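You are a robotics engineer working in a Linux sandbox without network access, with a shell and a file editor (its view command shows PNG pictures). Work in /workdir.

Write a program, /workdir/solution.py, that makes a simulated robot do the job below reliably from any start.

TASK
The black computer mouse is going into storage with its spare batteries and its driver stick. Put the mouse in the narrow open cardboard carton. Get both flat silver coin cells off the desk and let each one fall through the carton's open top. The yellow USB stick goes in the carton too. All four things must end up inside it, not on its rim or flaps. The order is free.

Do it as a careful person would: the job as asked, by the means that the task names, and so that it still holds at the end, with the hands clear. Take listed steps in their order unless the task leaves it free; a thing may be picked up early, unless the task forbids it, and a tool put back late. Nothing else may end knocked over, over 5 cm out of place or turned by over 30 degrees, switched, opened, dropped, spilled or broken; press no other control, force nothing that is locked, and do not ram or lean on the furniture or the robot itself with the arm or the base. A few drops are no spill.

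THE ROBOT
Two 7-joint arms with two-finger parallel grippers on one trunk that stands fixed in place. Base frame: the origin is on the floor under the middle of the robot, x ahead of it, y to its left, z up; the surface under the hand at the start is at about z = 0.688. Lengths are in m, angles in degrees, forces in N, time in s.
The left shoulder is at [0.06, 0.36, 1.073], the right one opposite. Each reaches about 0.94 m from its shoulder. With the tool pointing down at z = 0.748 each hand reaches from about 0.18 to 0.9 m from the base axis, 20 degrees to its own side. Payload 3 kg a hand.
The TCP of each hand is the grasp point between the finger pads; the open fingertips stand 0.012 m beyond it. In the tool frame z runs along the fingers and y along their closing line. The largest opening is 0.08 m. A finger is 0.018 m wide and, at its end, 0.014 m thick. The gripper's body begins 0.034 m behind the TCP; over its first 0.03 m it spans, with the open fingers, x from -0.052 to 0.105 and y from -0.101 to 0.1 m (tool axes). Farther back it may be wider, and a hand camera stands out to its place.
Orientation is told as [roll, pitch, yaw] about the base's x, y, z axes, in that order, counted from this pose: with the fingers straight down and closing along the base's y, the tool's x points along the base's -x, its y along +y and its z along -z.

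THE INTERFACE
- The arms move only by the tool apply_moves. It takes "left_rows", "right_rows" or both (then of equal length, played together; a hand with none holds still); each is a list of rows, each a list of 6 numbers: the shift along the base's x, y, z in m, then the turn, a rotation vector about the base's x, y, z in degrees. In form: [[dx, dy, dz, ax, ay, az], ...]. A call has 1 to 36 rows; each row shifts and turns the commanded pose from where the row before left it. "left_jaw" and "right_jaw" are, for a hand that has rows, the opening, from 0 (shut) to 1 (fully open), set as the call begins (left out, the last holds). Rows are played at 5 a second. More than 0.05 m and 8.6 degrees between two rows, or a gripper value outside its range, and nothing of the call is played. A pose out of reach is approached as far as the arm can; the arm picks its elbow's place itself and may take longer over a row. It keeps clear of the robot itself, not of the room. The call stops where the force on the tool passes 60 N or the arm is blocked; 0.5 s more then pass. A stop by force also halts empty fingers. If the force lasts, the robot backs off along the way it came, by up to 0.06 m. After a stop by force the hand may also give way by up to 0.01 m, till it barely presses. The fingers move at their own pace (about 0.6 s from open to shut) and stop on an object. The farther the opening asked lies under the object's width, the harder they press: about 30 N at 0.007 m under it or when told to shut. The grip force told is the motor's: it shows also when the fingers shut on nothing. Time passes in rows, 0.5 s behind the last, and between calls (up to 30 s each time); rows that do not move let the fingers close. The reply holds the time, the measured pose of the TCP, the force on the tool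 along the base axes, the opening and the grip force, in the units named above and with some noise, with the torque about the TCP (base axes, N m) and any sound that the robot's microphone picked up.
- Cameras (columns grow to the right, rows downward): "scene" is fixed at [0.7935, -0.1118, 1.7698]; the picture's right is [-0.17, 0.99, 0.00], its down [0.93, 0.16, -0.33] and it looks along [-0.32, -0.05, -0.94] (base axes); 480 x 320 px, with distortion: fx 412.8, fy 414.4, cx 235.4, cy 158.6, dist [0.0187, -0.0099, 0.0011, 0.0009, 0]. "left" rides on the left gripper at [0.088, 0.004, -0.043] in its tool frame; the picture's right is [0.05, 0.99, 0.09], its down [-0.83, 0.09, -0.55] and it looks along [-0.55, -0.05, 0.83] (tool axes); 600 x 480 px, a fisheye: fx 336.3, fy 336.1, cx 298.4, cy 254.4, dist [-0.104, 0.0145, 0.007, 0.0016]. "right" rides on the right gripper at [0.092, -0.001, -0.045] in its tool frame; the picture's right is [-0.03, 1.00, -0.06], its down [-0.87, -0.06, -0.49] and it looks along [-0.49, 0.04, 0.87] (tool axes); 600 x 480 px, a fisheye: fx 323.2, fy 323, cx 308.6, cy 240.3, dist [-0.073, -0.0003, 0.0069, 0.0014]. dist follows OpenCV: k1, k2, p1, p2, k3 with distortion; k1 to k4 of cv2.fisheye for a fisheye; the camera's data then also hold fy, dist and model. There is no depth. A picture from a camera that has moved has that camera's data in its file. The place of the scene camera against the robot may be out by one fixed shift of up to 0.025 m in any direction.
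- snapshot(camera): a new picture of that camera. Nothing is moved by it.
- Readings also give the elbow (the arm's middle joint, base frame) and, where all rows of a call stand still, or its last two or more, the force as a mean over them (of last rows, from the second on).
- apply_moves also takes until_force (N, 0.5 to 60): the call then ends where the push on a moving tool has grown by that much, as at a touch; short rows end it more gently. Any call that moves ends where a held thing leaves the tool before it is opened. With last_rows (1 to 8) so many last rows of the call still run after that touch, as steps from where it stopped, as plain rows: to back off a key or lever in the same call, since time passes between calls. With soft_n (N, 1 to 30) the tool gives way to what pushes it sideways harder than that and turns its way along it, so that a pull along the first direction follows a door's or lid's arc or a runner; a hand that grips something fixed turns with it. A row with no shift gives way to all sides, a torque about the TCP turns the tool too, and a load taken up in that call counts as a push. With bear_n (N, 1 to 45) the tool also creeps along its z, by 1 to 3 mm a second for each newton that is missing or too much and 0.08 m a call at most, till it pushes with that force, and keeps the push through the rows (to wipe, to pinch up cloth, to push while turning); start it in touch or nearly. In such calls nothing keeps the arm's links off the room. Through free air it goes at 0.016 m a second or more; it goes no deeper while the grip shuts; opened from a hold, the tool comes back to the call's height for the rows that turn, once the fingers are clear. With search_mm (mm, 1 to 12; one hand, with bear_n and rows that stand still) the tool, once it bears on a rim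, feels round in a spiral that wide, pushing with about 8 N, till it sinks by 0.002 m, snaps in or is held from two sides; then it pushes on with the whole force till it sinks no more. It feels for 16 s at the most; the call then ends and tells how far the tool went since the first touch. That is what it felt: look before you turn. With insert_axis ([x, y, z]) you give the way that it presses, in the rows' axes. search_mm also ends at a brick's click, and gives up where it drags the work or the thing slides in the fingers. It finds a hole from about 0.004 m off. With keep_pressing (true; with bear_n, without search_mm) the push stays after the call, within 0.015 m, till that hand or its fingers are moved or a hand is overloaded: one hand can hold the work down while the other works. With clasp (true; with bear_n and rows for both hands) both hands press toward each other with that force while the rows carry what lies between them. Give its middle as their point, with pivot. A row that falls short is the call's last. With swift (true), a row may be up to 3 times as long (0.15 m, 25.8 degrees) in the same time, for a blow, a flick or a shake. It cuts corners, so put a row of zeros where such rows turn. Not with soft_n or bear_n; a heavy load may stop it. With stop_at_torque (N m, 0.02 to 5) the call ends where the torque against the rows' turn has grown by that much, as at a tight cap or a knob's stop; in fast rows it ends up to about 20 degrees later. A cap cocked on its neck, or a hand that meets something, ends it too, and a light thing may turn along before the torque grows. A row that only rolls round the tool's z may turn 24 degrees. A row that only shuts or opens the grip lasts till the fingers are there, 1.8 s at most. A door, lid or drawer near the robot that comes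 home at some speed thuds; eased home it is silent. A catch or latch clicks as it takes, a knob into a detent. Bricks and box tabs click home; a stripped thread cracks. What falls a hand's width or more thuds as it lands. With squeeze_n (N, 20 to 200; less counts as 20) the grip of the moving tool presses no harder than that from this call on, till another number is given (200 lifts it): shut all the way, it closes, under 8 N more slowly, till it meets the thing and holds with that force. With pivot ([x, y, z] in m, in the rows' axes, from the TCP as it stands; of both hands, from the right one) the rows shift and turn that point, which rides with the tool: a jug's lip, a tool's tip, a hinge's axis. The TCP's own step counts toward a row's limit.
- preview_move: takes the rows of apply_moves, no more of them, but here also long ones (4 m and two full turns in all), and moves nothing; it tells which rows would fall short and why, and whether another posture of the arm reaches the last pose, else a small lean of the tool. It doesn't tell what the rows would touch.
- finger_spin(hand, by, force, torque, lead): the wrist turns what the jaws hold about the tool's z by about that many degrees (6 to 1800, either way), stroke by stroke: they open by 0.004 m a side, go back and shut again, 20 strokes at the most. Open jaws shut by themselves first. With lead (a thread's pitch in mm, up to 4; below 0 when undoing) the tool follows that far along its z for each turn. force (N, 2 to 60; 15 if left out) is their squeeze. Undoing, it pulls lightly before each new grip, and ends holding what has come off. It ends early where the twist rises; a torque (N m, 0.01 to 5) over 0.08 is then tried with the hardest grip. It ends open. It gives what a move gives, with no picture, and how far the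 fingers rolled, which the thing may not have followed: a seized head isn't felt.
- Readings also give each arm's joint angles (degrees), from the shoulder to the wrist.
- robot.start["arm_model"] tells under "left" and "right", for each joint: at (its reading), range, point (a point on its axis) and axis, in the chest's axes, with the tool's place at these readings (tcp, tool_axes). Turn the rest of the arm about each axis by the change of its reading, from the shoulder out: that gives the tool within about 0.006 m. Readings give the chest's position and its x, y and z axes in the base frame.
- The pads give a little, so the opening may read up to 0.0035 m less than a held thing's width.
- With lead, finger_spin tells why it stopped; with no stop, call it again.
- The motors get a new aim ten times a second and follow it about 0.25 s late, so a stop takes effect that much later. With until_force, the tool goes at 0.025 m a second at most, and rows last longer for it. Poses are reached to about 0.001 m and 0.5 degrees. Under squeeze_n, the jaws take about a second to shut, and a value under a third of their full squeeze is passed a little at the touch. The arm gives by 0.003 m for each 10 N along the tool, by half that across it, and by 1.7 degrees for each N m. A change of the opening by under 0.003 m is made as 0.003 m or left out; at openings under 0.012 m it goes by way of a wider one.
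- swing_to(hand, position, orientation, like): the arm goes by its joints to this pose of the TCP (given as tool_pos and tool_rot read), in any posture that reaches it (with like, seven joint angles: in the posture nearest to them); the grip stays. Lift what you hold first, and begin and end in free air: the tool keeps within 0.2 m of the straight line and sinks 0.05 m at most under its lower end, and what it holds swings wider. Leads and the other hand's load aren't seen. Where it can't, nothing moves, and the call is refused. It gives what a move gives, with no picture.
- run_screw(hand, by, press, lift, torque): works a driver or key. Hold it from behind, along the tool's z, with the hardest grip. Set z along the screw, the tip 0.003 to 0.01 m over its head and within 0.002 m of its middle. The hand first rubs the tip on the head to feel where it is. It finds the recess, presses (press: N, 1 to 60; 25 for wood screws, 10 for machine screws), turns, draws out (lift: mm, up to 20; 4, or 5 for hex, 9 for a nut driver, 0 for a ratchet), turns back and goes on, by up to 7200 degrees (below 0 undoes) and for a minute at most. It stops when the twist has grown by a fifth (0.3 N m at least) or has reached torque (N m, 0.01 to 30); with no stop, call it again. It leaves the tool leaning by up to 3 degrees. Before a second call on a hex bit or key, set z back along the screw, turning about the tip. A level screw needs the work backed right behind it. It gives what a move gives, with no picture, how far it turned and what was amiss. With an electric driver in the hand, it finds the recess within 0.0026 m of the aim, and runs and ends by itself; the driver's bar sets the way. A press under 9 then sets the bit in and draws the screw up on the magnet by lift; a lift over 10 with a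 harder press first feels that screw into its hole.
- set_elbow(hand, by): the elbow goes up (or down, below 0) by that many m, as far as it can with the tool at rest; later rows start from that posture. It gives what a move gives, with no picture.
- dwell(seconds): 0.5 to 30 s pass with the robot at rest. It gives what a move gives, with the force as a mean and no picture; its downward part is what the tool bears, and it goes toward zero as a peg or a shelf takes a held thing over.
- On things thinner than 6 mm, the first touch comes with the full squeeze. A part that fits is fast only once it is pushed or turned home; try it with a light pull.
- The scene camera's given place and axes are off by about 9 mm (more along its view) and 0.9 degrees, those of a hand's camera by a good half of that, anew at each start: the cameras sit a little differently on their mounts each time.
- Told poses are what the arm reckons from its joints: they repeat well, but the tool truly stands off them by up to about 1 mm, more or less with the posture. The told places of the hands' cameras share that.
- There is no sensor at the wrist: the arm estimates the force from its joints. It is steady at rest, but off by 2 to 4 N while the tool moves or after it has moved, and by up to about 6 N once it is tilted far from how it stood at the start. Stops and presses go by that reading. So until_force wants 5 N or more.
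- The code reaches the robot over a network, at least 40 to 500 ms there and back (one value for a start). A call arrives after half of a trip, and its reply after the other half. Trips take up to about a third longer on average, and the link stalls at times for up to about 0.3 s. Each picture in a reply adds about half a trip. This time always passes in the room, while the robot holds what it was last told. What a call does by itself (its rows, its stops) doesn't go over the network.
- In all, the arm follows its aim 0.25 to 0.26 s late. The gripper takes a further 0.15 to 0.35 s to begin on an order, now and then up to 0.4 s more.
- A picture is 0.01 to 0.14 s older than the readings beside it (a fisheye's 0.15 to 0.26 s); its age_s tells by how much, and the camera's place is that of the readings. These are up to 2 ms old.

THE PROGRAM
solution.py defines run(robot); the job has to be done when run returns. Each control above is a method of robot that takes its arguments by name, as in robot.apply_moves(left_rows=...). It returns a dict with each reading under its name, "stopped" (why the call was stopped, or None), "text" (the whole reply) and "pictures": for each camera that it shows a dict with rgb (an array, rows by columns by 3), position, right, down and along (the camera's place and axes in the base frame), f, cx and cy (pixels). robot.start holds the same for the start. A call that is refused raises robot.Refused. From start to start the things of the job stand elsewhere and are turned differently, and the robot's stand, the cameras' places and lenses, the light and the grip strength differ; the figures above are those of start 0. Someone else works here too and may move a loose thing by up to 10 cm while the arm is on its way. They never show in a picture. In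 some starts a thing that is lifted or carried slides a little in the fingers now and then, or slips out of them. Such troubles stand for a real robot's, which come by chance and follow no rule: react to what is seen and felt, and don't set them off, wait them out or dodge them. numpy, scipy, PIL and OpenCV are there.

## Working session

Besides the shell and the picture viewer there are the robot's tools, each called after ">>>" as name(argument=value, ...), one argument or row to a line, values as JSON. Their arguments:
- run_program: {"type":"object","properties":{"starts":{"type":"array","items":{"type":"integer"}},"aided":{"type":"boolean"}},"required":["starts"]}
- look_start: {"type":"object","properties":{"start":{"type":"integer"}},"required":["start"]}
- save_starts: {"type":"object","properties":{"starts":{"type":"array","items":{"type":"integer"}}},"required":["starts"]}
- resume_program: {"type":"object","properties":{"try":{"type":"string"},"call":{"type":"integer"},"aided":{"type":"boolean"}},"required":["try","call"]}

Start 0 reads:
time: 0.0
left_tool_pos: [0.597, 0.1908, 1.1951]
left_tool_rot: [0.0, 0.0, 0.0]
left_wrist_force: [0.0, 0.0, 0.0]
left_moment: [0.0, 0.0, 0.0]
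left_width: 0.08
left_grasp_force: 0.0
left_joint angles: [12.7, 0.0, 4.8, 100.2, 0.0, 79.8, 17.5]
left_elbow: [0.139, 0.3347, 1.3889]
right_tool_pos: [0.5424, -0.2632, 1.1549]
right_tool_rot: [0.0, 0.0, 0.1]
right_wrist_force: [0.0, 0.0, 0.0]
right_moment: [0.0, 0.0, 0.0]
right_width: 0.08
right_grasp_force: 0.1
right_joint angles: [5.6, -12.4, 5.3, 120.0, 1.2, 72.4, 10.4]
right_elbow: [0.072, -0.3512, 1.3989]
chest position: [0.0001, -0.0, 1.0731]
chest axes: [[1.0, 0.0002, 0.0], [-0.0002, 1.0, 0.0], [0.0, 0.0, 1.0]]
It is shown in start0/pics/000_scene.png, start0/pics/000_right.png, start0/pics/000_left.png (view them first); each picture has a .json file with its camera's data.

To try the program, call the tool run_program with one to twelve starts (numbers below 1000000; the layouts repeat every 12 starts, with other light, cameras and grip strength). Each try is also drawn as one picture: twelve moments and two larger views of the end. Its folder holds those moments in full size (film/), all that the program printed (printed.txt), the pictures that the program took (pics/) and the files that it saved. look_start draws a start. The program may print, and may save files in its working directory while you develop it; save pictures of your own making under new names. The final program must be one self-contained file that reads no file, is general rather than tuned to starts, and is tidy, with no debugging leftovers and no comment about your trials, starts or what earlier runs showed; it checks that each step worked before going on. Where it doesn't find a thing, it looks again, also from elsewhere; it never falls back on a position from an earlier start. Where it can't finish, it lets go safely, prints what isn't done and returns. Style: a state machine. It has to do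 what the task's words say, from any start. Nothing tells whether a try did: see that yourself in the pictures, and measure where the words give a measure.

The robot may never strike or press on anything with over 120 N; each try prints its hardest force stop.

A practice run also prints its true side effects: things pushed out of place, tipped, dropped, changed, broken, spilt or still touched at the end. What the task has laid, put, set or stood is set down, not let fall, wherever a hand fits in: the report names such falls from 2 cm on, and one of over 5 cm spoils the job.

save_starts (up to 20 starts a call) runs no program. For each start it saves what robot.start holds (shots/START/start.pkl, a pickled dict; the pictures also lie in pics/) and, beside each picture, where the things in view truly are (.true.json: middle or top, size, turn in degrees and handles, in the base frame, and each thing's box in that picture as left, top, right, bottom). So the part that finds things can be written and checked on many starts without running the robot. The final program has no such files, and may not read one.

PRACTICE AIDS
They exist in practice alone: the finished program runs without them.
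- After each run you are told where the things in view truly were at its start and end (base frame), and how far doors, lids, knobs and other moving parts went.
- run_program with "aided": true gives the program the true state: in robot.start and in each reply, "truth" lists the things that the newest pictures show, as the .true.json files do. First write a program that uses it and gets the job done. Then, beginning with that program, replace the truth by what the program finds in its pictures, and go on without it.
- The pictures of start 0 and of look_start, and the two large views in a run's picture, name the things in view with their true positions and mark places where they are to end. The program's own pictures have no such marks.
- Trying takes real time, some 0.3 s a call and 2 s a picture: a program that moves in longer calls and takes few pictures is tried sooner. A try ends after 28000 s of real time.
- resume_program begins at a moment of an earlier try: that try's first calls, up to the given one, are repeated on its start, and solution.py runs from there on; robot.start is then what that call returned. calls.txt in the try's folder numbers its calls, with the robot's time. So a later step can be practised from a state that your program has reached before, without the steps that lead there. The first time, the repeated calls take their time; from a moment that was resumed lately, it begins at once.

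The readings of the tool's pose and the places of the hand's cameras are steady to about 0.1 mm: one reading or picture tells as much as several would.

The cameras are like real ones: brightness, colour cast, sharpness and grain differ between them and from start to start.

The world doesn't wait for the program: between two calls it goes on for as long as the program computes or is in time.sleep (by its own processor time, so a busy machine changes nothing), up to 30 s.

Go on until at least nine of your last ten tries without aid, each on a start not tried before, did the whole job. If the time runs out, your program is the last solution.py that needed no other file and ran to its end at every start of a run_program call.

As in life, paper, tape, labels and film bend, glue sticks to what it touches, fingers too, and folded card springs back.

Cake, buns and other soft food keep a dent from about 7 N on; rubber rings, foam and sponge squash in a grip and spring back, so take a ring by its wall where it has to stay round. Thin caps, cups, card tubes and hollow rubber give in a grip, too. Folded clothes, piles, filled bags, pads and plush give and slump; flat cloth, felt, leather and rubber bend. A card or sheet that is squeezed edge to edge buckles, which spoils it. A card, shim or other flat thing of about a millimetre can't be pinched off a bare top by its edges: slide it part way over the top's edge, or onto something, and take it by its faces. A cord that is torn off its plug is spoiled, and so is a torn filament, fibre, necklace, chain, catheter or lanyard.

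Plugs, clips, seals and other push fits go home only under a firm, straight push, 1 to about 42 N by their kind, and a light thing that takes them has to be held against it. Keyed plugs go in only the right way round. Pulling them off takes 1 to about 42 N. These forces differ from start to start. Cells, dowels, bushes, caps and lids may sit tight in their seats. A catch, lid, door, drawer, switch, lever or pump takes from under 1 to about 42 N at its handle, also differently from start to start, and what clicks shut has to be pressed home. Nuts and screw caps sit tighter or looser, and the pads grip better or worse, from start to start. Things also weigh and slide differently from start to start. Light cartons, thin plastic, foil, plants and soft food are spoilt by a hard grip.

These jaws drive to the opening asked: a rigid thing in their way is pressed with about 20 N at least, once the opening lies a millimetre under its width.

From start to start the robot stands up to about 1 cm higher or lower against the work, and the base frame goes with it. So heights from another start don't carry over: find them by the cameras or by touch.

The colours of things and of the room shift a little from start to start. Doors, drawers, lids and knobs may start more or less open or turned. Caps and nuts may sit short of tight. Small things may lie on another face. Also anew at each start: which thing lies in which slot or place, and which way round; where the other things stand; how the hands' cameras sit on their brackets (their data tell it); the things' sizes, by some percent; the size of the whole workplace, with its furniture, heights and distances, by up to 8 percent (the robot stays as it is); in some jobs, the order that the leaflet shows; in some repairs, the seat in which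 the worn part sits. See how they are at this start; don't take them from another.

```bash
cd /workdir; ls -laR . | head -50; cat start0/pics/*.json; nproc; free -g; python3 -c "import cv2, numpy, scipy; print(cv2.__version__, numpy.__version__, scipy.__version__)"; pip list 2>/dev/null
```

```text
.:
total 16
drwxr-xr-x  4 agent agent 4096 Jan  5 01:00 .
drwxr-xr-x 22 root  root  4096 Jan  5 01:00 ..
drwxr-xr-x  2 agent agent 4096 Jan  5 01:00 pics
drwxr-xr-x  3 agent agent 4096 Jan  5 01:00 start0

./pics:
total 8
drwxr-xr-x 2 agent agent 4096 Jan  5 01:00 .
drwxr-xr-x 4 agent agent 4096 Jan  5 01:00 ..

./start0:
total 12
drwxr-xr-x 3 agent agent 4096 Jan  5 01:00 .
drwxr-xr-x 4 agent agent 4096 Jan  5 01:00 ..
drwxr-xr-x 2 agent agent 4096 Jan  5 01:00 pics

./start0/pics:
total 1148
drwxr-xr-x 2 agent agent   4096 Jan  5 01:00 .
drwxr-xr-x 3 agent agent   4096 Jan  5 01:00 ..
-rw-r--r-- 1 agent agent    271 Jan  1  1970 000_left.json
-rw-r--r-- 1 agent agent 396566 Jan  1  1970 000_left.png
-rw-r--r-- 1 agent agent    275 Jan  1  1970 000_right.json
-rw-r--r-- 1 agent agent 477658 Jan  1  1970 000_right.png
-rw-r--r-- 1 agent agent    277 Jan  1  1970 000_scene.json
-rw-r--r-- 1 agent agent 275702 Jan  1  1970 000_scene.png
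{"position": [0.5103, 0.1942, 1.238], "right": [-0.0478, 0.995, -0.0879], "down": [0.8309, 0.0884, 0.5493], "along": [0.5543, -0.0469, -0.831], "f": 336.3, "cx": 298.4, "cy": 254.4, "fy": 336.1, "dist": [-0.104, 0.0145, 0.007, 0.0016], "model": "fisheye", "age_s": 0.204}{"position": [0.4503, -0.2636, 1.1999], "right": [0.0307, 0.9973, 0.0656], "down": [0.8687, -0.0591, 0.4918], "along": [0.4945, 0.0419, -0.8682], "f": 323.2, "cx": 308.6, "cy": 240.3, "fy": 323.0, "dist": [-0.073, -0.0003, 0.0069, 0.0014], "model": "fisheye", "age_s": 0.181}{"position": [0.7935, -0.1118, 1.7698], "right": [-0.1675, 0.9859, 0.0], "down": [0.9316, 0.1583, -0.3273], "along": [-0.3226, -0.0548, -0.9449], "f": 412.8, "cx": 235.4, "cy": 158.6, "fy": 414.4, "dist": [0.0187, -0.0099, 0.0011, 0.0009, 0], "model": "radial", "age_s": 0.121}2
               total        used        free      shared  buff/cache   available
Mem:               3           0           3           0           0           3
Swap:              0           0           0
4.12.0 2.3.5 1.16.1
```

View /workdir/start0/pics/000_scene.png

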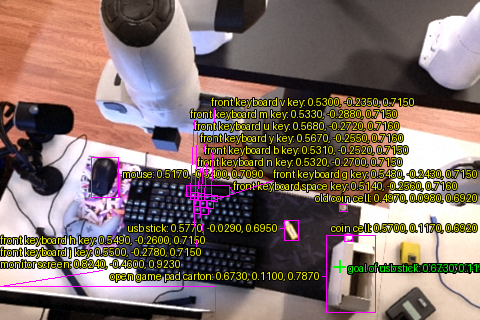

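View /workdir/start0/pics/000_right.png

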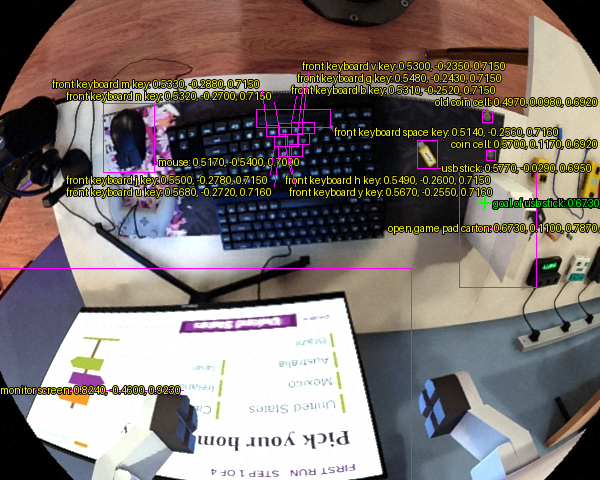

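View /workdir/start0/pics/000_left.png

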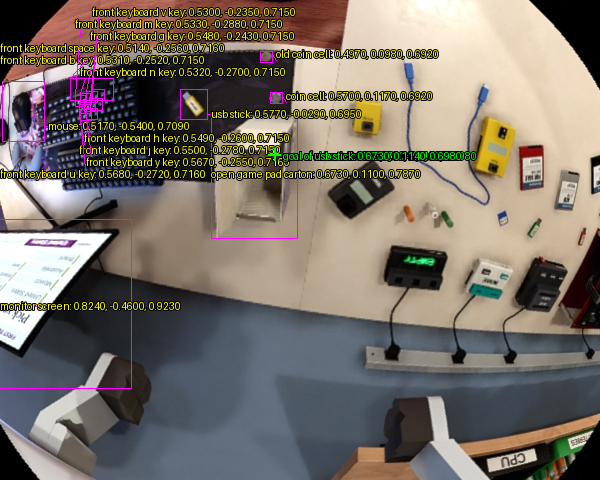

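>>> save_starts(
  starts=[0,1,2,3,4,5,6,7,8,9,10,11,12,13,14,15,16,17,18,19],
)

```text
shots/0: start.pkl, pics/000_scene.true.json, pics/000_right.true.json, pics/000_left.true.json
shots/1: start.pkl, pics/000_scene.true.json, pics/000_right.true.json, pics/000_left.true.json
shots/2: start.pkl, pics/000_scene.true.json, pics/000_right.true.json, pics/000_left.true.json
shots/3: start.pkl, pics/000_scene.true.json, pics/000_right.true.json, pics/000_left.true.json
shots/4: start.pkl, pics/000_scene.true.json, pics/000_right.true.json, pics/000_left.true.json
shots/5: start.pkl, pics/000_scene.true.json, pics/000_right.true.json, pics/000_left.true.json
shots/6: start.pkl, pics/000_scene.true.json, pics/000_right.true.json, pics/000_left.true.json
shots/7: start.pkl, pics/000_scene.true.json, pics/000_right.true.json, pics/000_left.true.json
shots/8: start.pkl, pics/000_scene.true.json, pics/000_right.true.json, pics/000_left.true.json
shots/9: start.pkl, pics/000_scene.true.json, pics/000_right.true.json, pics/000_left.true.json
shots/10: start.pkl, pics/000_scene.true.json, pics/000_right.true.json, pics/000_left.true.json
shots/11: start.pkl, pics/000_scene.true.json, pics/000_right.true.json, pics/000_left.true.json
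shots/12: start.pkl, pics/000_scene.true.json, pics/000_right.true.json, pics/000_left.true.json
shots/13: start.pkl, pics/000_scene.true.json, pics/000_right.true.json, pics/000_left.true.json
shots/14: start.pkl, pics/000_scene.true.json, pics/000_right.true.json, pics/000_left.true.json
shots/15: start.pkl, pics/000_scene.true.json, pics/000_right.true.json, pics/000_left.true.json
shots/16: start.pkl, pics/000_scene.true.json, pics/000_right.true.json, pics/000_left.true.json
shots/17: start.pkl, pics/000_scene.true.json, pics/000_right.true.json, pics/000_left.true.json
shots/18: start.pkl, pics/000_scene.true.json, pics/000_right.true.json, pics/000_left.true.json
shots/19: start.pkl, pics/000_scene.true.json, pics/000_right.true.json, pics/000_left.true.json
```

```bash
cd /workdir; ls -R shots/0; cat shots/0/pics/000_left.true.json; echo; python3 -c "
import pickle
s=pickle.load(open('shots/0/start.pkl','rb'))
for k,v in s.items():
    if k=='pictures':
        for c,p in v.items(): print(c,{a:(b if a!='rgb' else b.shape) for a,b in p.items()})
    else: print(k,':',v)
"
```

```text
shots/0:
pics
start.pkl

shots/0/pics:
000_left.json
000_left.png
000_left.true.json
000_right.json
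000_right.png
000_right.true.json
000_scene.json
000_scene.png
000_scene.true.json
{"time_s": 0.0, "things": [{"name": "mouse", "centre": [0.517, -0.54, 0.709], "size": [0.071, 0.11, 0.037], "yaw": -86.0, "tilt": 0, "foot_top_z": [0.691, 0.728], "box": [2, 81, 44, 141]}, {"name": "open game pad carton", "centre": [0.673, 0.11, 0.787], "size": [0.139, 0.078, 0.193], "yaw": 178.0, "tilt": 0, "foot_top_z": [0.691, 0.884], "box": [211, 115, 297, 238]}, {"name": "old coin cell", "centre": [0.497, 0.098, 0.692], "size": [0.019, 0.019, 0.003], "yaw": 3.0, "tilt": 0, "foot_top_z": [0.691, 0.694], "box": [260, 51, 272, 62]}, {"name": "coin cell", "centre": [0.57, 0.117, 0.692], "size": [0.019, 0.019, 0.003], "yaw": 112.0, "tilt": 0, "foot_top_z": [0.691, 0.694], "box": [270, 92, 282, 103]}, {"name": "usb stick", "centre": [0.577, -0.029, 0.695], "size": [0.017, 0.007, 0.049], "yaw": -53.0, "tilt": 90, "foot_top_z": [0.691, 0.698], "box": [180, 89, 207, 119]}, {"name": "monitor screen", "centre": [0.824, -0.46, 0.923], "handles": [[0.82, -0.46, 1.105]], "moves": "turns", "axis": [-0.06, 1.0, 0.0], "pivot": [0.84, -0.459, 0.911], "now": -0.0, "shut_open": [-4.0, 16.0], "box": [-48, 219, 131, 388]}, {"name": "front keyboard h key", "centre": [0.549, -0.26, 0.715], "handles": [[0.549, -0.26, 0.72]], "moves": "slides", "axis": [0.0, 0.0, -1.0], "now": -0.0, "shut_open": [0.0, 0.003], "box": [84, 100, 95, 111]}, {"name": "front keyboard n key", "centre": [0.532, -0.27, 0.715], "handles": [[0.532, -0.27, 0.72]], "moves": "slides", "axis": [0.0, 0.0, -1.0], "now": -0.0, "shut_open": [0.0, 0.003], "box": [80, 93, 91, 104]}, {"name": "front keyboard b key", "centre": [0.531, -0.252, 0.715], "handles": [[0.531, -0.252, 0.72]], "moves": "slides", "axis": [0.0, 0.0, -1.0], "now": -0.0, "shut_open":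 [0.0, 0.003], "box": [86, 91, 97, 102]}, {"name": "front keyboard j key", "centre": [0.55, -0.278, 0.715], "handles": [[0.55, -0.278, 0.72]], "moves": "slides", "axis": [0.0, 0.0, -1.0], "now": -0.0, "shut_open": [0.0, 0.003], "box": [79, 102, 90, 113]}, {"name": "front keyboard space key", "centre": [0.514, -0.256, 0.716], "handles": [[0.514, -0.256, 0.721]], "moves": "slides", "axis": [0.0, 0.0, -1.0], "now": -0.0, "shut_open": [0.0, 0.003], "box": [70, 78, 113, 100]}, {"name": "front keyboard y key", "centre": [0.567, -0.255, 0.716], "handles": [[0.567, -0.255, 0.721]], "moves": "slides", "axis": [0.0, 0.0, -1.0], "now": -0.0, "shut_open": [0.0, 0.003], "box": [86, 108, 97, 119]}, {"name": "front keyboard g key", "centre": [0.548, -0.243, 0.715], "handles": [[0.548, -0.243, 0.72]], "moves": "slides", "axis": [0.0, 0.0, -1.0], "now": -0.0, "shut_open": [0.0, 0.003], "box": [90, 98, 102, 110]}, {"name": "front keyboard u key", "centre": [0.568, -0.272, 0.716], "handles": [[0.568, -0.272, 0.721]], "moves": "slides", "axis": [0.0, 0.0, -1.0], "now": -0.0, "shut_open": [0.0, 0.003], "box": [80, 109, 91, 120]}, {"name": "front keyboard m key", "centre": [0.533, -0.288, 0.715], "handles": [[0.533, -0.288, 0.72]], "moves": "slides", "axis": [0.0, 0.0, -1.0], "now": -0.0, "shut_open": [0.0, 0.003], "box": [75, 95, 85, 106]}, {"name": "front keyboard v key", "centre": [0.53, -0.235, 0.715], "handles": [[0.53, -0.235, 0.72]], "moves": "slides", "axis": [0.0, 0.0, -1.0], "now": -0.0, "shut_open": [0.0, 0.003], "box": [92, 89, 104, 100]}]}
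stopped : None
text : time: 0.0
left_tool_pos: [0.597, 0.1908, 1.1951]
left_tool_rot: [0.0, 0.0, 0.0]
left_wrist_force: [0.0, 0.0, 0.0]
left_moment: [0.0, 0.0, 0.0]
left_width: 0.08
left_grasp_force: 0.0
left_joint angles: [12.7, 0.0, 4.8, 100.2, 0.0, 79.8, 17.5]
left_elbow: [0.139, 0.3347, 1.3889]
right_tool_pos: [0.5424, -0.2632, 1.1549]
right_tool_rot: [0.0, 0.0, 0.1]
right_wrist_force: [0.0, 0.0, 0.0]
right_moment: [0.0, 0.0, 0.0]
right_width: 0.08
right_grasp_force: 0.1
right_joint angles: [5.6, -12.4, 5.3, 120.0, 1.2, 72.4, 10.4]
right_elbow: [0.072, -0.3512, 1.3989]
chest position: [0.0001, -0.0, 1.0731]
chest axes: [[1.0, 0.0002, 0.0], [-0.0002, 1.0, 0.0], [0.0, 0.0, 1.0]]
time : 0.0
left_tool_pos : [0.597, 0.1908, 1.1951]
left_tool_rot : [0.0, 0.0, 0.0]
left_wrist_force : [0.0, 0.0, 0.0]
left_moment : [0.0, 0.0, 0.0]
left_width : 0.08
left_grasp_force : 0.0
left_joint angles : [12.7, 0.0, 4.8, 100.2, 0.0, 79.8, 17.5]
left_elbow : [0.139, 0.3347, 1.3889]
right_tool_pos : [0.5424, -0.2632, 1.1549]
right_tool_rot : [0.0, 0.0, 0.1]
right_wrist_force : [0.0, 0.0, 0.0]
right_moment : [0.0, 0.0, 0.0]
right_width : 0.08
right_grasp_force : 0.1
right_joint angles : [5.6, -12.4, 5.3, 120.0, 1.2, 72.4, 10.4]
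right_elbow : [0.072, -0.3512, 1.3989]
chest position : [0.0001, -0.0, 1.0731]
chest axes : [[1.0, 0.0002, 0.0], [-0.0002, 1.0, 0.0], [0.0, 0.0, 1.0]]
scene {'position': array([ 0.7935, -0.1118,  1.7698]), 'right': array([-0.1675,  0.9859,  0.    ]), 'down': array([ 0.9316,  0.1583, -0.3273]), 'along': array([-0.3226, -0.0548, -0.9449]), 'f': 412.8, 'cx': 235.4, 'cy': 158.6, 'fy': 414.4, 'dist': array([ 0.0187, -0.0099,  0.0011,  0.0009,  0.    ]), 'model': 'radial', 'age_s': 0.121, 'rgb': (320, 480, 3)}
right {'position': array([ 0.4503, -0.2636,  1.1999]), 'right': array([0.0307, 0.9973, 0.0656]), 'down': array([ 0.8687, -0.0591,  0.4918]), 'along': array([ 0.4945,  0.0419, -0.8682]), 'f': 323.2, 'cx': 308.6, 'cy': 240.3, 'fy': 323.0, 'dist': array([-0.073 , -0.0003,  0.0069,  0.0014]), 'model': 'fisheye', 'age_s': 0.181, 'rgb': (480, 600, 3)}
left {'position': array([0.5103, 0.1942, 1.238 ]), 'right': array([-0.0478,  0.995 , -0.0879]), 'down': array([0.8309, 0.0884, 0.5493]), 'along': array([ 0.5543, -0.0469, -0.831 ]), 'f': 336.3, 'cx': 298.4, 'cy': 254.4, 'fy': 336.1, 'dist': array([-0.104 ,  0.0145,  0.007 ,  0.0016]), 'model': 'fisheye', 'age_s': 0.204, 'rgb': (480, 600, 3)}
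arm_model : {'left': {'at': [12.71, 0.03, 4.8, 100.18, -0.01, 79.79, 17.51], 'range': [[-164.0, 164.0], [-99.0, 99.0], [-164.0, 164.0], [6.0, 174.0], [-164.0, 164.0], [-33.0, 179.0], [-209.0, 119.0]], 'point': [[0.06, 0.36, 0.0], [0.06, 0.36, 0.0], [0.0602, 0.36, 0.316], [0.1389, 0.3351, 0.316], [0.5132, 0.217, 0.3291], [0.5132, 0.217, 0.3291], [0.5971, 0.1905, 0.2221]], 'axis': [[0.0, 0.0, -1.0], [0.2201, 0.9755, 0.0], [-0.0006, 0.0001, -1.0], [0.3009, 0.9537, -0.0001], [-0.9385, 0.2962, 0.1773], [0.3009, 0.9536, 0.0001], [0.0, -0.0001, 1.0]], 'slides': [False, False, False, False, False, False, False], 'tcp': [0.5971, 0.1905, 0.1221], 'tool_axes': [[-1.0, 0.0, 0.0], [0.0, 1.0, 0.0001], [0.0, 0.0001, -1.0]]}, 'right': {'at': [5.63, -12.42, 5.26, 119.95, 1.18, 72.41, 10.35], 'range': [[-164.0, 164.0], [-99.0, 99.0], [-164.0, 164.0], [6.0, 174.0], [-164.0, 164.0], [-33.0, 179.0], [-209.0, 119.0]], 'point': [[0.06, -0.36, 0.0], [0.06, -0.36, 0.0], [-0.0076, -0.3667, 0.3086], [0.0715, -0.3513, 0.3263], [0.4557, -0.279, 0.2889], [0.4557, -0.279, 0.2889], [0.5423, -0.2631, 0.1819]], 'axis': [[0.0, 0.0, 1.0], [-0.0981, 0.9952, 0.0], [-0.214, -0.0211, 0.9766], [-0.1867, 0.9822, -0.0197], [0.9376, 0.1722, -0.3021], [-0.1807, 0.9835, -0.0001], [0.0002, -0.0001, -1.0]], 'slides': [False, False, False, False, False, False, False], 'tcp': [0.5423, -0.2631, 0.0819], 'tool_axes': [[-1.0, -0.001, -0.0002], [-0.001, 1.0, -0.0001], [0.0002, -0.0001, -1.0]]}}
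```

```bash
cd /workdir; mkdir -p dev; cat > dev/tr.py <<'E'
import json,pickle,sys,glob
def truth(s):
    d={}
    for c in('scene','left','right'):
        for t in json.load(open(f'/workdir/shots/{s}/pics/000_{c}.true.json'))['things']:
            d.setdefault(t['name'],dict(t,cams=[]))['cams'].append(c)
    return d
if __name__=='__main__':
  for s in range(int(sys.argv[1]),int(sys.argv[2])):
    st=pickle.load(open(f'/workdir/shots/{s}/start.pkl','rb'))
    print('==',s,st['left_tool_pos'],st['right_tool_pos'],st['left_tool_rot'],st['right_tool_rot'],st['pictures']['scene']['position'])
    for n,t in truth(s).items():
        if 'key' in n and 'space' not in n: continue
        print('  ',n,t['centre'],t.get('size'),t.get('yaw'),t.get('tilt'),t.get('foot_top_z'),''.join(c[0] for c in t['cams']))
E
python3 dev/tr.py 0 20
python3 - <<'E'
import cv2,numpy as np
for c in ('scene','left','right'):
    ims=[cv2.imread(f'/workdir/shots/{s}/pics/000_{c}.png') for s in range(12)]
    cv2.imwrite(f'/workdir/dev/m_{c}.png',np.vstack([np.hstack(ims[i*3:i*3+3]) for i in range(4)]))
E
```

```text
== 0 [0.597, 0.1908, 1.1951] [0.5424, -0.2632, 1.1549] [0.0, 0.0, 0.0] [0.0, 0.0, 0.1] [ 0.7935 -0.1118  1.7698]
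   mouse [0.517, -0.54, 0.709] [0.071, 0.11, 0.037] -86.0 0 [0.691, 0.728] slr
   open game pad carton [0.673, 0.11, 0.787] [0.139, 0.078, 0.193] 178.0 0 [0.691, 0.884] slr
   old coin cell [0.497, 0.098, 0.692] [0.019, 0.019, 0.003] 3.0 0 [0.691, 0.694] slr
   coin cell [0.57, 0.117, 0.692] [0.019, 0.019, 0.003] 112.0 0 [0.691, 0.694] slr
   usb stick [0.577, -0.029, 0.695] [0.017, 0.007, 0.049] -53.0 90 [0.691, 0.698] slr
   monitor screen [0.824, -0.46, 0.923] None None None None slr
   front keyboard space key [0.514, -0.256, 0.716] None None None None slr
== 1 [0.6056, 0.1504, 1.1653] [0.5642, -0.3345, 1.2195] [0.0, 0.1, 0.0] [0.0, 0.1, 0.0] [ 0.2094 -0.2635  1.8608]
   mouse [0.485, -0.579, 0.747] [0.075, 0.115, 0.039] -89.0 0 [0.728, 0.766] slr
   open game pad carton [0.602, 0.093, 0.829] [0.146, 0.082, 0.203] 165.0 0 [0.728, 0.93] slr
   old coin cell [0.504, 0.111, 0.729] [0.02, 0.02, 0.003] 103.0 0 [0.728, 0.731] slr
   coin cell [0.485, -0.042, 0.729] [0.02, 0.02, 0.003] -95.0 0 [0.728, 0.731] slr
   usb stick [0.578, -0.049, 0.732] [0.018, 0.008, 0.052] -61.0 90 [0.728, 0.735] slr
   monitor screen [0.811, -0.508, 0.971] None None None None slr
   tester remote [0.595, 0.255, 0.742] [0.044, 0.059, 0.035] -123.0 0 [0.725, 0.76] slr
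   battery tester test button [0.702, 0.274, 0.749] None None None None slr
== 2 [0.5619, 0.3907, 1.2443] [0.4822, -0.0517, 1.2738] [0.0, 0.0, 0.0] [0.0, 0.0, 0.0] [ 0.4228 -0.0551  1.9399]
   mouse [0.676, -0.359, 0.818] [0.082, 0.126, 0.042] -78.0 0 [0.797, 0.84] slr
   open game pad carton [0.798, 0.316, 0.908] [0.161, 0.09, 0.222] 127.0 0 [0.797, 1.02] slr
   old coin cell [0.704, 0.246, 0.799] [0.021, 0.021, 0.003] -166.0 0 [0.797, 0.801] slr
   coin cell [0.561, 0.3, 0.799] [0.021, 0.021, 0.003] -136.0 0 [0.797, 0.801] slr
   usb stick [0.661, 0.241, 0.802] [0.019, 0.009, 0.057] -157.0 90 [0.797, 0.806] slr
== 3 [0.4228, 0.4317, 1.2485] [0.4845, 0.0184, 1.3034] [0.1, 0.0, 0.0] [0.1, 0.0, 0.1] [0.7205 0.168  1.9766]
   mouse [0.519, -0.329, 0.805] [0.081, 0.124, 0.042] -77.0 0 [0.784, 0.826] slr
   open game pad carton [0.69, 0.49, 0.892] [0.158, 0.089, 0.219] 87.0 2 [0.781, 1.003] slr
   old coin cell [0.423, 0.28, 0.786] [0.021, 0.021, 0.003] -80.0 0 [0.784, 0.787] slr
   coin cell [0.427, 0.21, 0.786] [0.021, 0.021, 0.003] 10.0 0 [0.784, 0.787] slr
   usb stick [0.493, 0.266, 0.788] [0.019, 0.008, 0.056] 123.0 90 [0.784, 0.792] slr
== 4 [0.5592, 0.2435, 1.3206] [0.5799, -0.1912, 1.2414] [0.0, 0.0, 0.0] [0.0, 0.0, 0.0] [ 0.4576 -0.1485  2.0141]
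   mouse [0.564, -0.567, 0.816] [0.083, 0.127, 0.043] -82.0 0 [0.795, 0.837] slr
   open game pad carton [0.78, 0.244, 0.906] [0.162, 0.091, 0.224] 67.0 2 [0.791, 1.02] slr
   old coin cell [0.567, 0.17, 0.796] [0.022, 0.022, 0.003] -98.0 0 [0.795, 0.798] slr
   coin cell [0.502, 0.194, 0.796] [0.022, 0.022, 0.003] 144.0 0 [0.795, 0.798] slr
   usb stick [0.589, 0.028, 0.799] [0.019, 0.009, 0.057] -171.0 90 [0.795, 0.803] slr
== 5 [0.5563, 0.1699, 1.1955] [0.4926, -0.2601, 1.2055] [0.0, 0.0, 0.1] [0.1, 0.2, 0.1] [0.3669 0.593  1.2559]
   mouse [0.666, -0.562, 0.746] [0.075, 0.115, 0.039] -76.0 0 [0.727, 0.765] slr
   open game pad carton [0.732, 0.125, 0.828] [0.146, 0.082, 0.203] 156.0 0 [0.727, 0.929] slr
   old coin cell [0.628, 0.127, 0.728] [0.02, 0.02, 0.003] 20.0 0 [0.727, 0.73] slr
   coin cell [0.553, 0.082, 0.728] [0.02, 0.02, 0.003] -100.0 0 [0.727, 0.73] slr
   usb stick [0.627, -0.024, 0.73] [0.018, 0.008, 0.052] 166.0 90 [0.727, 0.734] slr
== 6 [0.394, 0.4174, 1.2963] [0.4789, -0.0799, 1.3279] [0.0, 0.0, 0.0] [0.0, 0.1, 0.0] [0.7696 0.1077 1.9288]
   mouse [0.419, -0.37, 0.819] [0.083, 0.127, 0.043] -88.0 0 [0.798, 0.84] slr
   open game pad carton [0.685, 0.287, 0.909] [0.162, 0.091, 0.224] 54.0 1 [0.795, 1.023] slr
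   old coin cell [0.382, 0.272, 0.799] [0.022, 0.022, 0.003] 135.0 0 [0.798, 0.801] slr
   coin cell [0.383, 0.384, 0.799] [0.022, 0.022, 0.003] -149.0 0 [0.798, 0.801] slr
   usb stick [0.487, 0.213, 0.802] [0.019, 0.009, 0.057] 99.0 90 [0.798, 0.806] slr
   monitor screen [0.776, -0.282, 1.067] None None None None slr
== 7 [0.4805, 0.069, 1.2834] [0.4612, -0.3071, 1.2052] [-0.1, 0.0, 0.0] [0.0, 0.0, -0.1] [ 0.5342 -0.0683  1.9436]
   mouse [0.599, -0.653, 0.797] [0.08, 0.123, 0.041] -82.0 0 [0.777, 0.818] slr
   open game pad carton [0.867, -0.008, 0.883] [0.156, 0.088, 0.216] -14.0 1 [0.773, 0.993] slr
   old coin cell [0.608, 0.098, 0.778] [0.021, 0.021, 0.003] -44.0 0 [0.777, 0.78] slr
   coin cell [0.632, -0.012, 0.778] [0.021, 0.021, 0.003] 10.0 0 [0.777, 0.78] slr
   usb stick [0.646, -0.072, 0.781] [0.019, 0.008, 0.055] 2.0 90 [0.777, 0.785] slr
   front keyboard space key [0.575, -0.335, 0.805] None None None None slr
== 8 [0.4596, 0.1579, 1.2822] [0.5875, -0.2676, 1.212] [0.0, 0.0, -0.1] [-0.1, 0.1, -0.1] [ 0.5499 -0.2167  1.9465]
   mouse [0.515, -0.578, 0.779] [0.079, 0.122, 0.041] -87.0 0 [0.759, 0.799] slr
   open game pad carton [0.55, 0.141, 0.866] [0.155, 0.087, 0.215] 65.0 0 [0.759, 0.973] slr
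   old coin cell [0.679, 0.056, 0.76] [0.021, 0.021, 0.003] -157.0 0 [0.759, 0.762] slr
   coin cell [0.699, 0.026, 0.76] [0.021, 0.021, 0.003] -179.0 0 [0.759, 0.762] slr
   usb stick [0.601, -0.018, 0.763] [0.019, 0.008, 0.055] 159.0 90 [0.759, 0.767] slr
   monitor screen [0.859, -0.494, 1.017] None None None None slr
== 9 [0.5048, 0.1309, 1.1772] [0.6032, -0.2893, 1.1139] [0.0, 0.0, 0.0] [0.0, -0.1, -0.1] [ 0.796  -0.194   1.7979]
   mouse [0.532, -0.479, 0.719] [0.071, 0.11, 0.037] -81.0 0 [0.701, 0.737] slr
   open game pad carton [0.75, 0.101, 0.796] [0.139, 0.078, 0.193] -119.0 1 [0.698, 0.894] slr
   old coin cell [0.499, 0.188, 0.702] [0.019, 0.019, 0.003] 110.0 0 [0.701, 0.704] slr
   coin cell [0.501, -0.031, 0.702] [0.019, 0.019, 0.003] 166.0 0 [0.701, 0.704] slr
   usb stick [0.567, 0.038, 0.704] [0.017, 0.007, 0.049] 124.0 90 [0.701, 0.708] slr
   monitor screen [0.831, -0.372, 0.933] None None None None slr
   front keyboard backspace key [0.593, -0.309, 0.726] None None None None slr
== 10 [0.5688, 0.2113, 1.1625] [0.5632, -0.1852, 1.1981] [0.0, 0.0, -0.1] [0.0, -0.1, 0.0] [ 0.8317 -0.194   1.8063]
   mouse [0.606, -0.463, 0.739] [0.074, 0.113, 0.038] -78.0 0 [0.72, 0.758] slr
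   open game pad carton [0.662, 0.202, 0.819] [0.144, 0.081, 0.2] 155.0 0 [0.72, 0.919] slr
   old coin cell [0.632, 0.025, 0.721] [0.019, 0.019, 0.003] 66.0 0 [0.72, 0.723] slr
   coin cell [0.528, 0.224, 0.721] [0.019, 0.019, 0.003] -125.0 0 [0.72, 0.723] slr
   usb stick [0.61, 0.082, 0.724] [0.017, 0.008, 0.051] -34.0 90 [0.72, 0.727] slr
   monitor screen [0.91, -0.337, 0.96] None None None None slr
== 11 [0.537, 0.1837, 1.2614] [0.4582, -0.2996, 1.3018] [0.0, 0.0, 0.0] [0.0, 0.0, 0.0] [ 0.914  -0.4027  1.9   ]
   mouse [0.583, -0.618, 0.79] [0.079, 0.122, 0.041] -88.0 0 [0.77, 0.811] slr
   open game pad carton [0.889, -0.015, 0.876] [0.155, 0.087, 0.215] -5.0 1 [0.767, 0.986] slr
   old coin cell [0.638, 0.108, 0.771] [0.021, 0.021, 0.003] 68.0 0 [0.77, 0.773] slr
   coin cell [0.782, 0.118, 0.771] [0.021, 0.021, 0.003] -62.0 0 [0.77, 0.773] slr
   usb stick [0.68, -0.037, 0.774] [0.019, 0.008, 0.055] -51.0 90 [0.77, 0.778] slr
== 12 [0.5815, 0.1564, 1.1312] [0.6296, -0.3047, 1.116] [-0.1, 0.1, 0.1] [0.0, 0.1, 0.0] [ 0.6919 -0.266   1.7958]
   mouse [0.517, -0.54, 0.709] [0.071, 0.11, 0.037] -86.0 0 [0.691, 0.728] slr
   open game pad carton [0.673, 0.11, 0.787] [0.139, 0.078, 0.193] 178.0 0 [0.691, 0.884] slr
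   old coin cell [0.497, 0.098, 0.692] [0.019, 0.019, 0.003] 3.0 0 [0.691, 0.694] slr
   coin cell [0.57, 0.117, 0.692] [0.019, 0.019, 0.003] 112.0 0 [0.691, 0.694] slr
   usb stick [0.577, -0.029, 0.695] [0.017, 0.007, 0.049] -53.0 90 [0.691, 0.698] slr
   monitor screen [0.824, -0.46, 0.923] None None None None slr
== 13 [0.5973, 0.1024, 1.1989] [0.4416, -0.2933, 1.1781] [0.0, -0.1, 0.0] [0.0, 0.0, 0.0] [ 0.2794 -0.2546  1.8736]
   mouse [0.485, -0.579, 0.747] [0.075, 0.115, 0.039] -89.0 0 [0.728, 0.766] slr
   open game pad carton [0.602, 0.093, 0.829] [0.146, 0.082, 0.203] 165.0 0 [0.728, 0.93] slr
   old coin cell [0.504, 0.111, 0.729] [0.02, 0.02, 0.003] 103.0 0 [0.728, 0.731] slr
   coin cell [0.485, -0.042, 0.729] [0.02, 0.02, 0.003] -95.0 0 [0.728, 0.731] slr
   usb stick [0.578, -0.049, 0.732] [0.018, 0.008, 0.052] -61.0 90 [0.728, 0.735] slr
   front keyboard space key [0.495, -0.28, 0.754] None None None None slr
== 14 [0.5425, 0.3073, 1.2765] [0.5777, -0.1473, 1.2447] [0.0, -0.1, -0.1] [0.0, -0.1, 0.0] [ 0.8923 -0.1311  1.9117]
   mouse [0.676, -0.359, 0.818] [0.082, 0.126, 0.042] -78.0 0 [0.797, 0.84] slr
   open game pad carton [0.798, 0.316, 0.908] [0.161, 0.09, 0.222] 127.0 0 [0.797, 1.02] slr
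   old coin cell [0.704, 0.246, 0.799] [0.021, 0.021, 0.003] -166.0 0 [0.797, 0.801] slr
   coin cell [0.561, 0.3, 0.799] [0.021, 0.021, 0.003] -136.0 0 [0.797, 0.801] slr
   usb stick [0.661, 0.241, 0.802] [0.019, 0.009, 0.057] -157.0 90 [0.797, 0.806] slr
   microphone gain knob [0.611, -0.505, 1.041] None None None None slr
== 15 [0.4416, 0.4402, 1.2905] [0.4805, -0.0664, 1.2319] [0.0, 0.0, 0.0] [0.0, 0.0, 0.0] [-0.0569  0.8243  1.2888]
   mouse [0.519, -0.33, 0.805] [0.081, 0.124, 0.042] -77.0 0 [0.784, 0.826] slr
   open game pad carton [0.69, 0.49, 0.892] [0.158, 0.089, 0.219] 87.0 2 [0.781, 1.003] slr
   old coin cell [0.423, 0.28, 0.786] [0.021, 0.021, 0.003] -80.0 0 [0.784, 0.787] slr
   coin cell [0.427, 0.21, 0.786] [0.021, 0.021, 0.003] 10.0 0 [0.784, 0.787] slr
   usb stick [0.493, 0.266, 0.788] [0.019, 0.008, 0.056] 123.0 90 [0.784, 0.792] slr
== 16 [0.5486, 0.2188, 1.3328] [0.6152, -0.2706, 1.2479] [0.0, 0.0, 0.0] [-0.1, 0.0, 0.0] [ 0.4586 -0.1317  2.0141]
   mouse [0.564, -0.567, 0.816] [0.083, 0.127, 0.043] -82.0 0 [0.795, 0.837] slr
   open game pad carton [0.779, 0.244, 0.906] [0.162, 0.091, 0.224] 67.0 2 [0.791, 1.02] slr
   old coin cell [0.567, 0.17, 0.796] [0.022, 0.022, 0.003] -98.0 0 [0.795, 0.798] slr
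   coin cell [0.502, 0.194, 0.796] [0.022, 0.022, 0.003] 144.0 0 [0.795, 0.798] slr
   usb stick [0.589, 0.028, 0.799] [0.019, 0.009, 0.057] -171.0 90 [0.795, 0.803] slr
   monitor screen [0.912, -0.445, 1.064] None None None None slr
== 17 [0.5732, 0.1539, 1.2292] [0.5582, -0.2359, 1.2381] [0.0, 0.0, 0.0] [0.0, 0.0, 0.0] [ 0.803  -0.2061  1.8497]
   mouse [0.666, -0.562, 0.746] [0.075, 0.115, 0.039] -76.0 0 [0.727, 0.765] slr
   open game pad carton [0.733, 0.125, 0.828] [0.146, 0.082, 0.203] 156.0 0 [0.727, 0.929] slr
   old coin cell [0.628, 0.127, 0.728] [0.02, 0.02, 0.003] 20.0 0 [0.727, 0.73] slr
   coin cell [0.553, 0.082, 0.728] [0.02, 0.02, 0.003] -100.0 0 [0.727, 0.73] slr
   usb stick [0.627, -0.025, 0.73] [0.018, 0.008, 0.052] 166.0 90 [0.727, 0.734] slr
== 18 [0.4599, 0.4188, 1.248] [0.4791, -0.0772, 1.3281] [0.0, 0.0, 0.0] [0.0, 0.0, 0.0] [ 0.6725 -0.1563  1.9589]
   mouse [0.419, -0.37, 0.819] [0.083, 0.127, 0.043] -88.0 0 [0.798, 0.84] slr
   open game pad carton [0.685, 0.287, 0.909] [0.162, 0.091, 0.224] 54.0 1 [0.795, 1.023] slr
   old coin cell [0.382, 0.272, 0.799] [0.022, 0.022, 0.003] 135.0 0 [0.798, 0.801] slr
   coin cell [0.383, 0.384, 0.799] [0.022, 0.022, 0.003] -149.0 0 [0.798, 0.801] slr
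   usb stick [0.487, 0.213, 0.802] [0.019, 0.009, 0.057] 99.0 90 [0.798, 0.806] slr
   monitor screen [0.776, -0.282, 1.067] None None None None slr
== 19 [0.474, 0.1043, 1.2721] [0.4351, -0.3216, 1.2402] [-0.1, 0.1, 0.0] [0.0, 0.0, 0.0] [ 0.9116 -0.3643  1.9343]
   mouse [0.599, -0.653, 0.797] [0.08, 0.123, 0.041] -82.0 0 [0.777, 0.818] slr
   open game pad carton [0.867, -0.008, 0.883] [0.156, 0.088, 0.216] -14.0 1 [0.773, 0.993] slr
   old coin cell [0.608, 0.098, 0.778] [0.021, 0.021, 0.003] -44.0 0 [0.777, 0.78] slr
   coin cell [0.632, -0.012, 0.778] [0.021, 0.021, 0.003] 10.0 0 [0.777, 0.78] slr
   usb stick [0.646, -0.072, 0.781] [0.019, 0.008, 0.055] 2.0 90 [0.777, 0.785] slr
```

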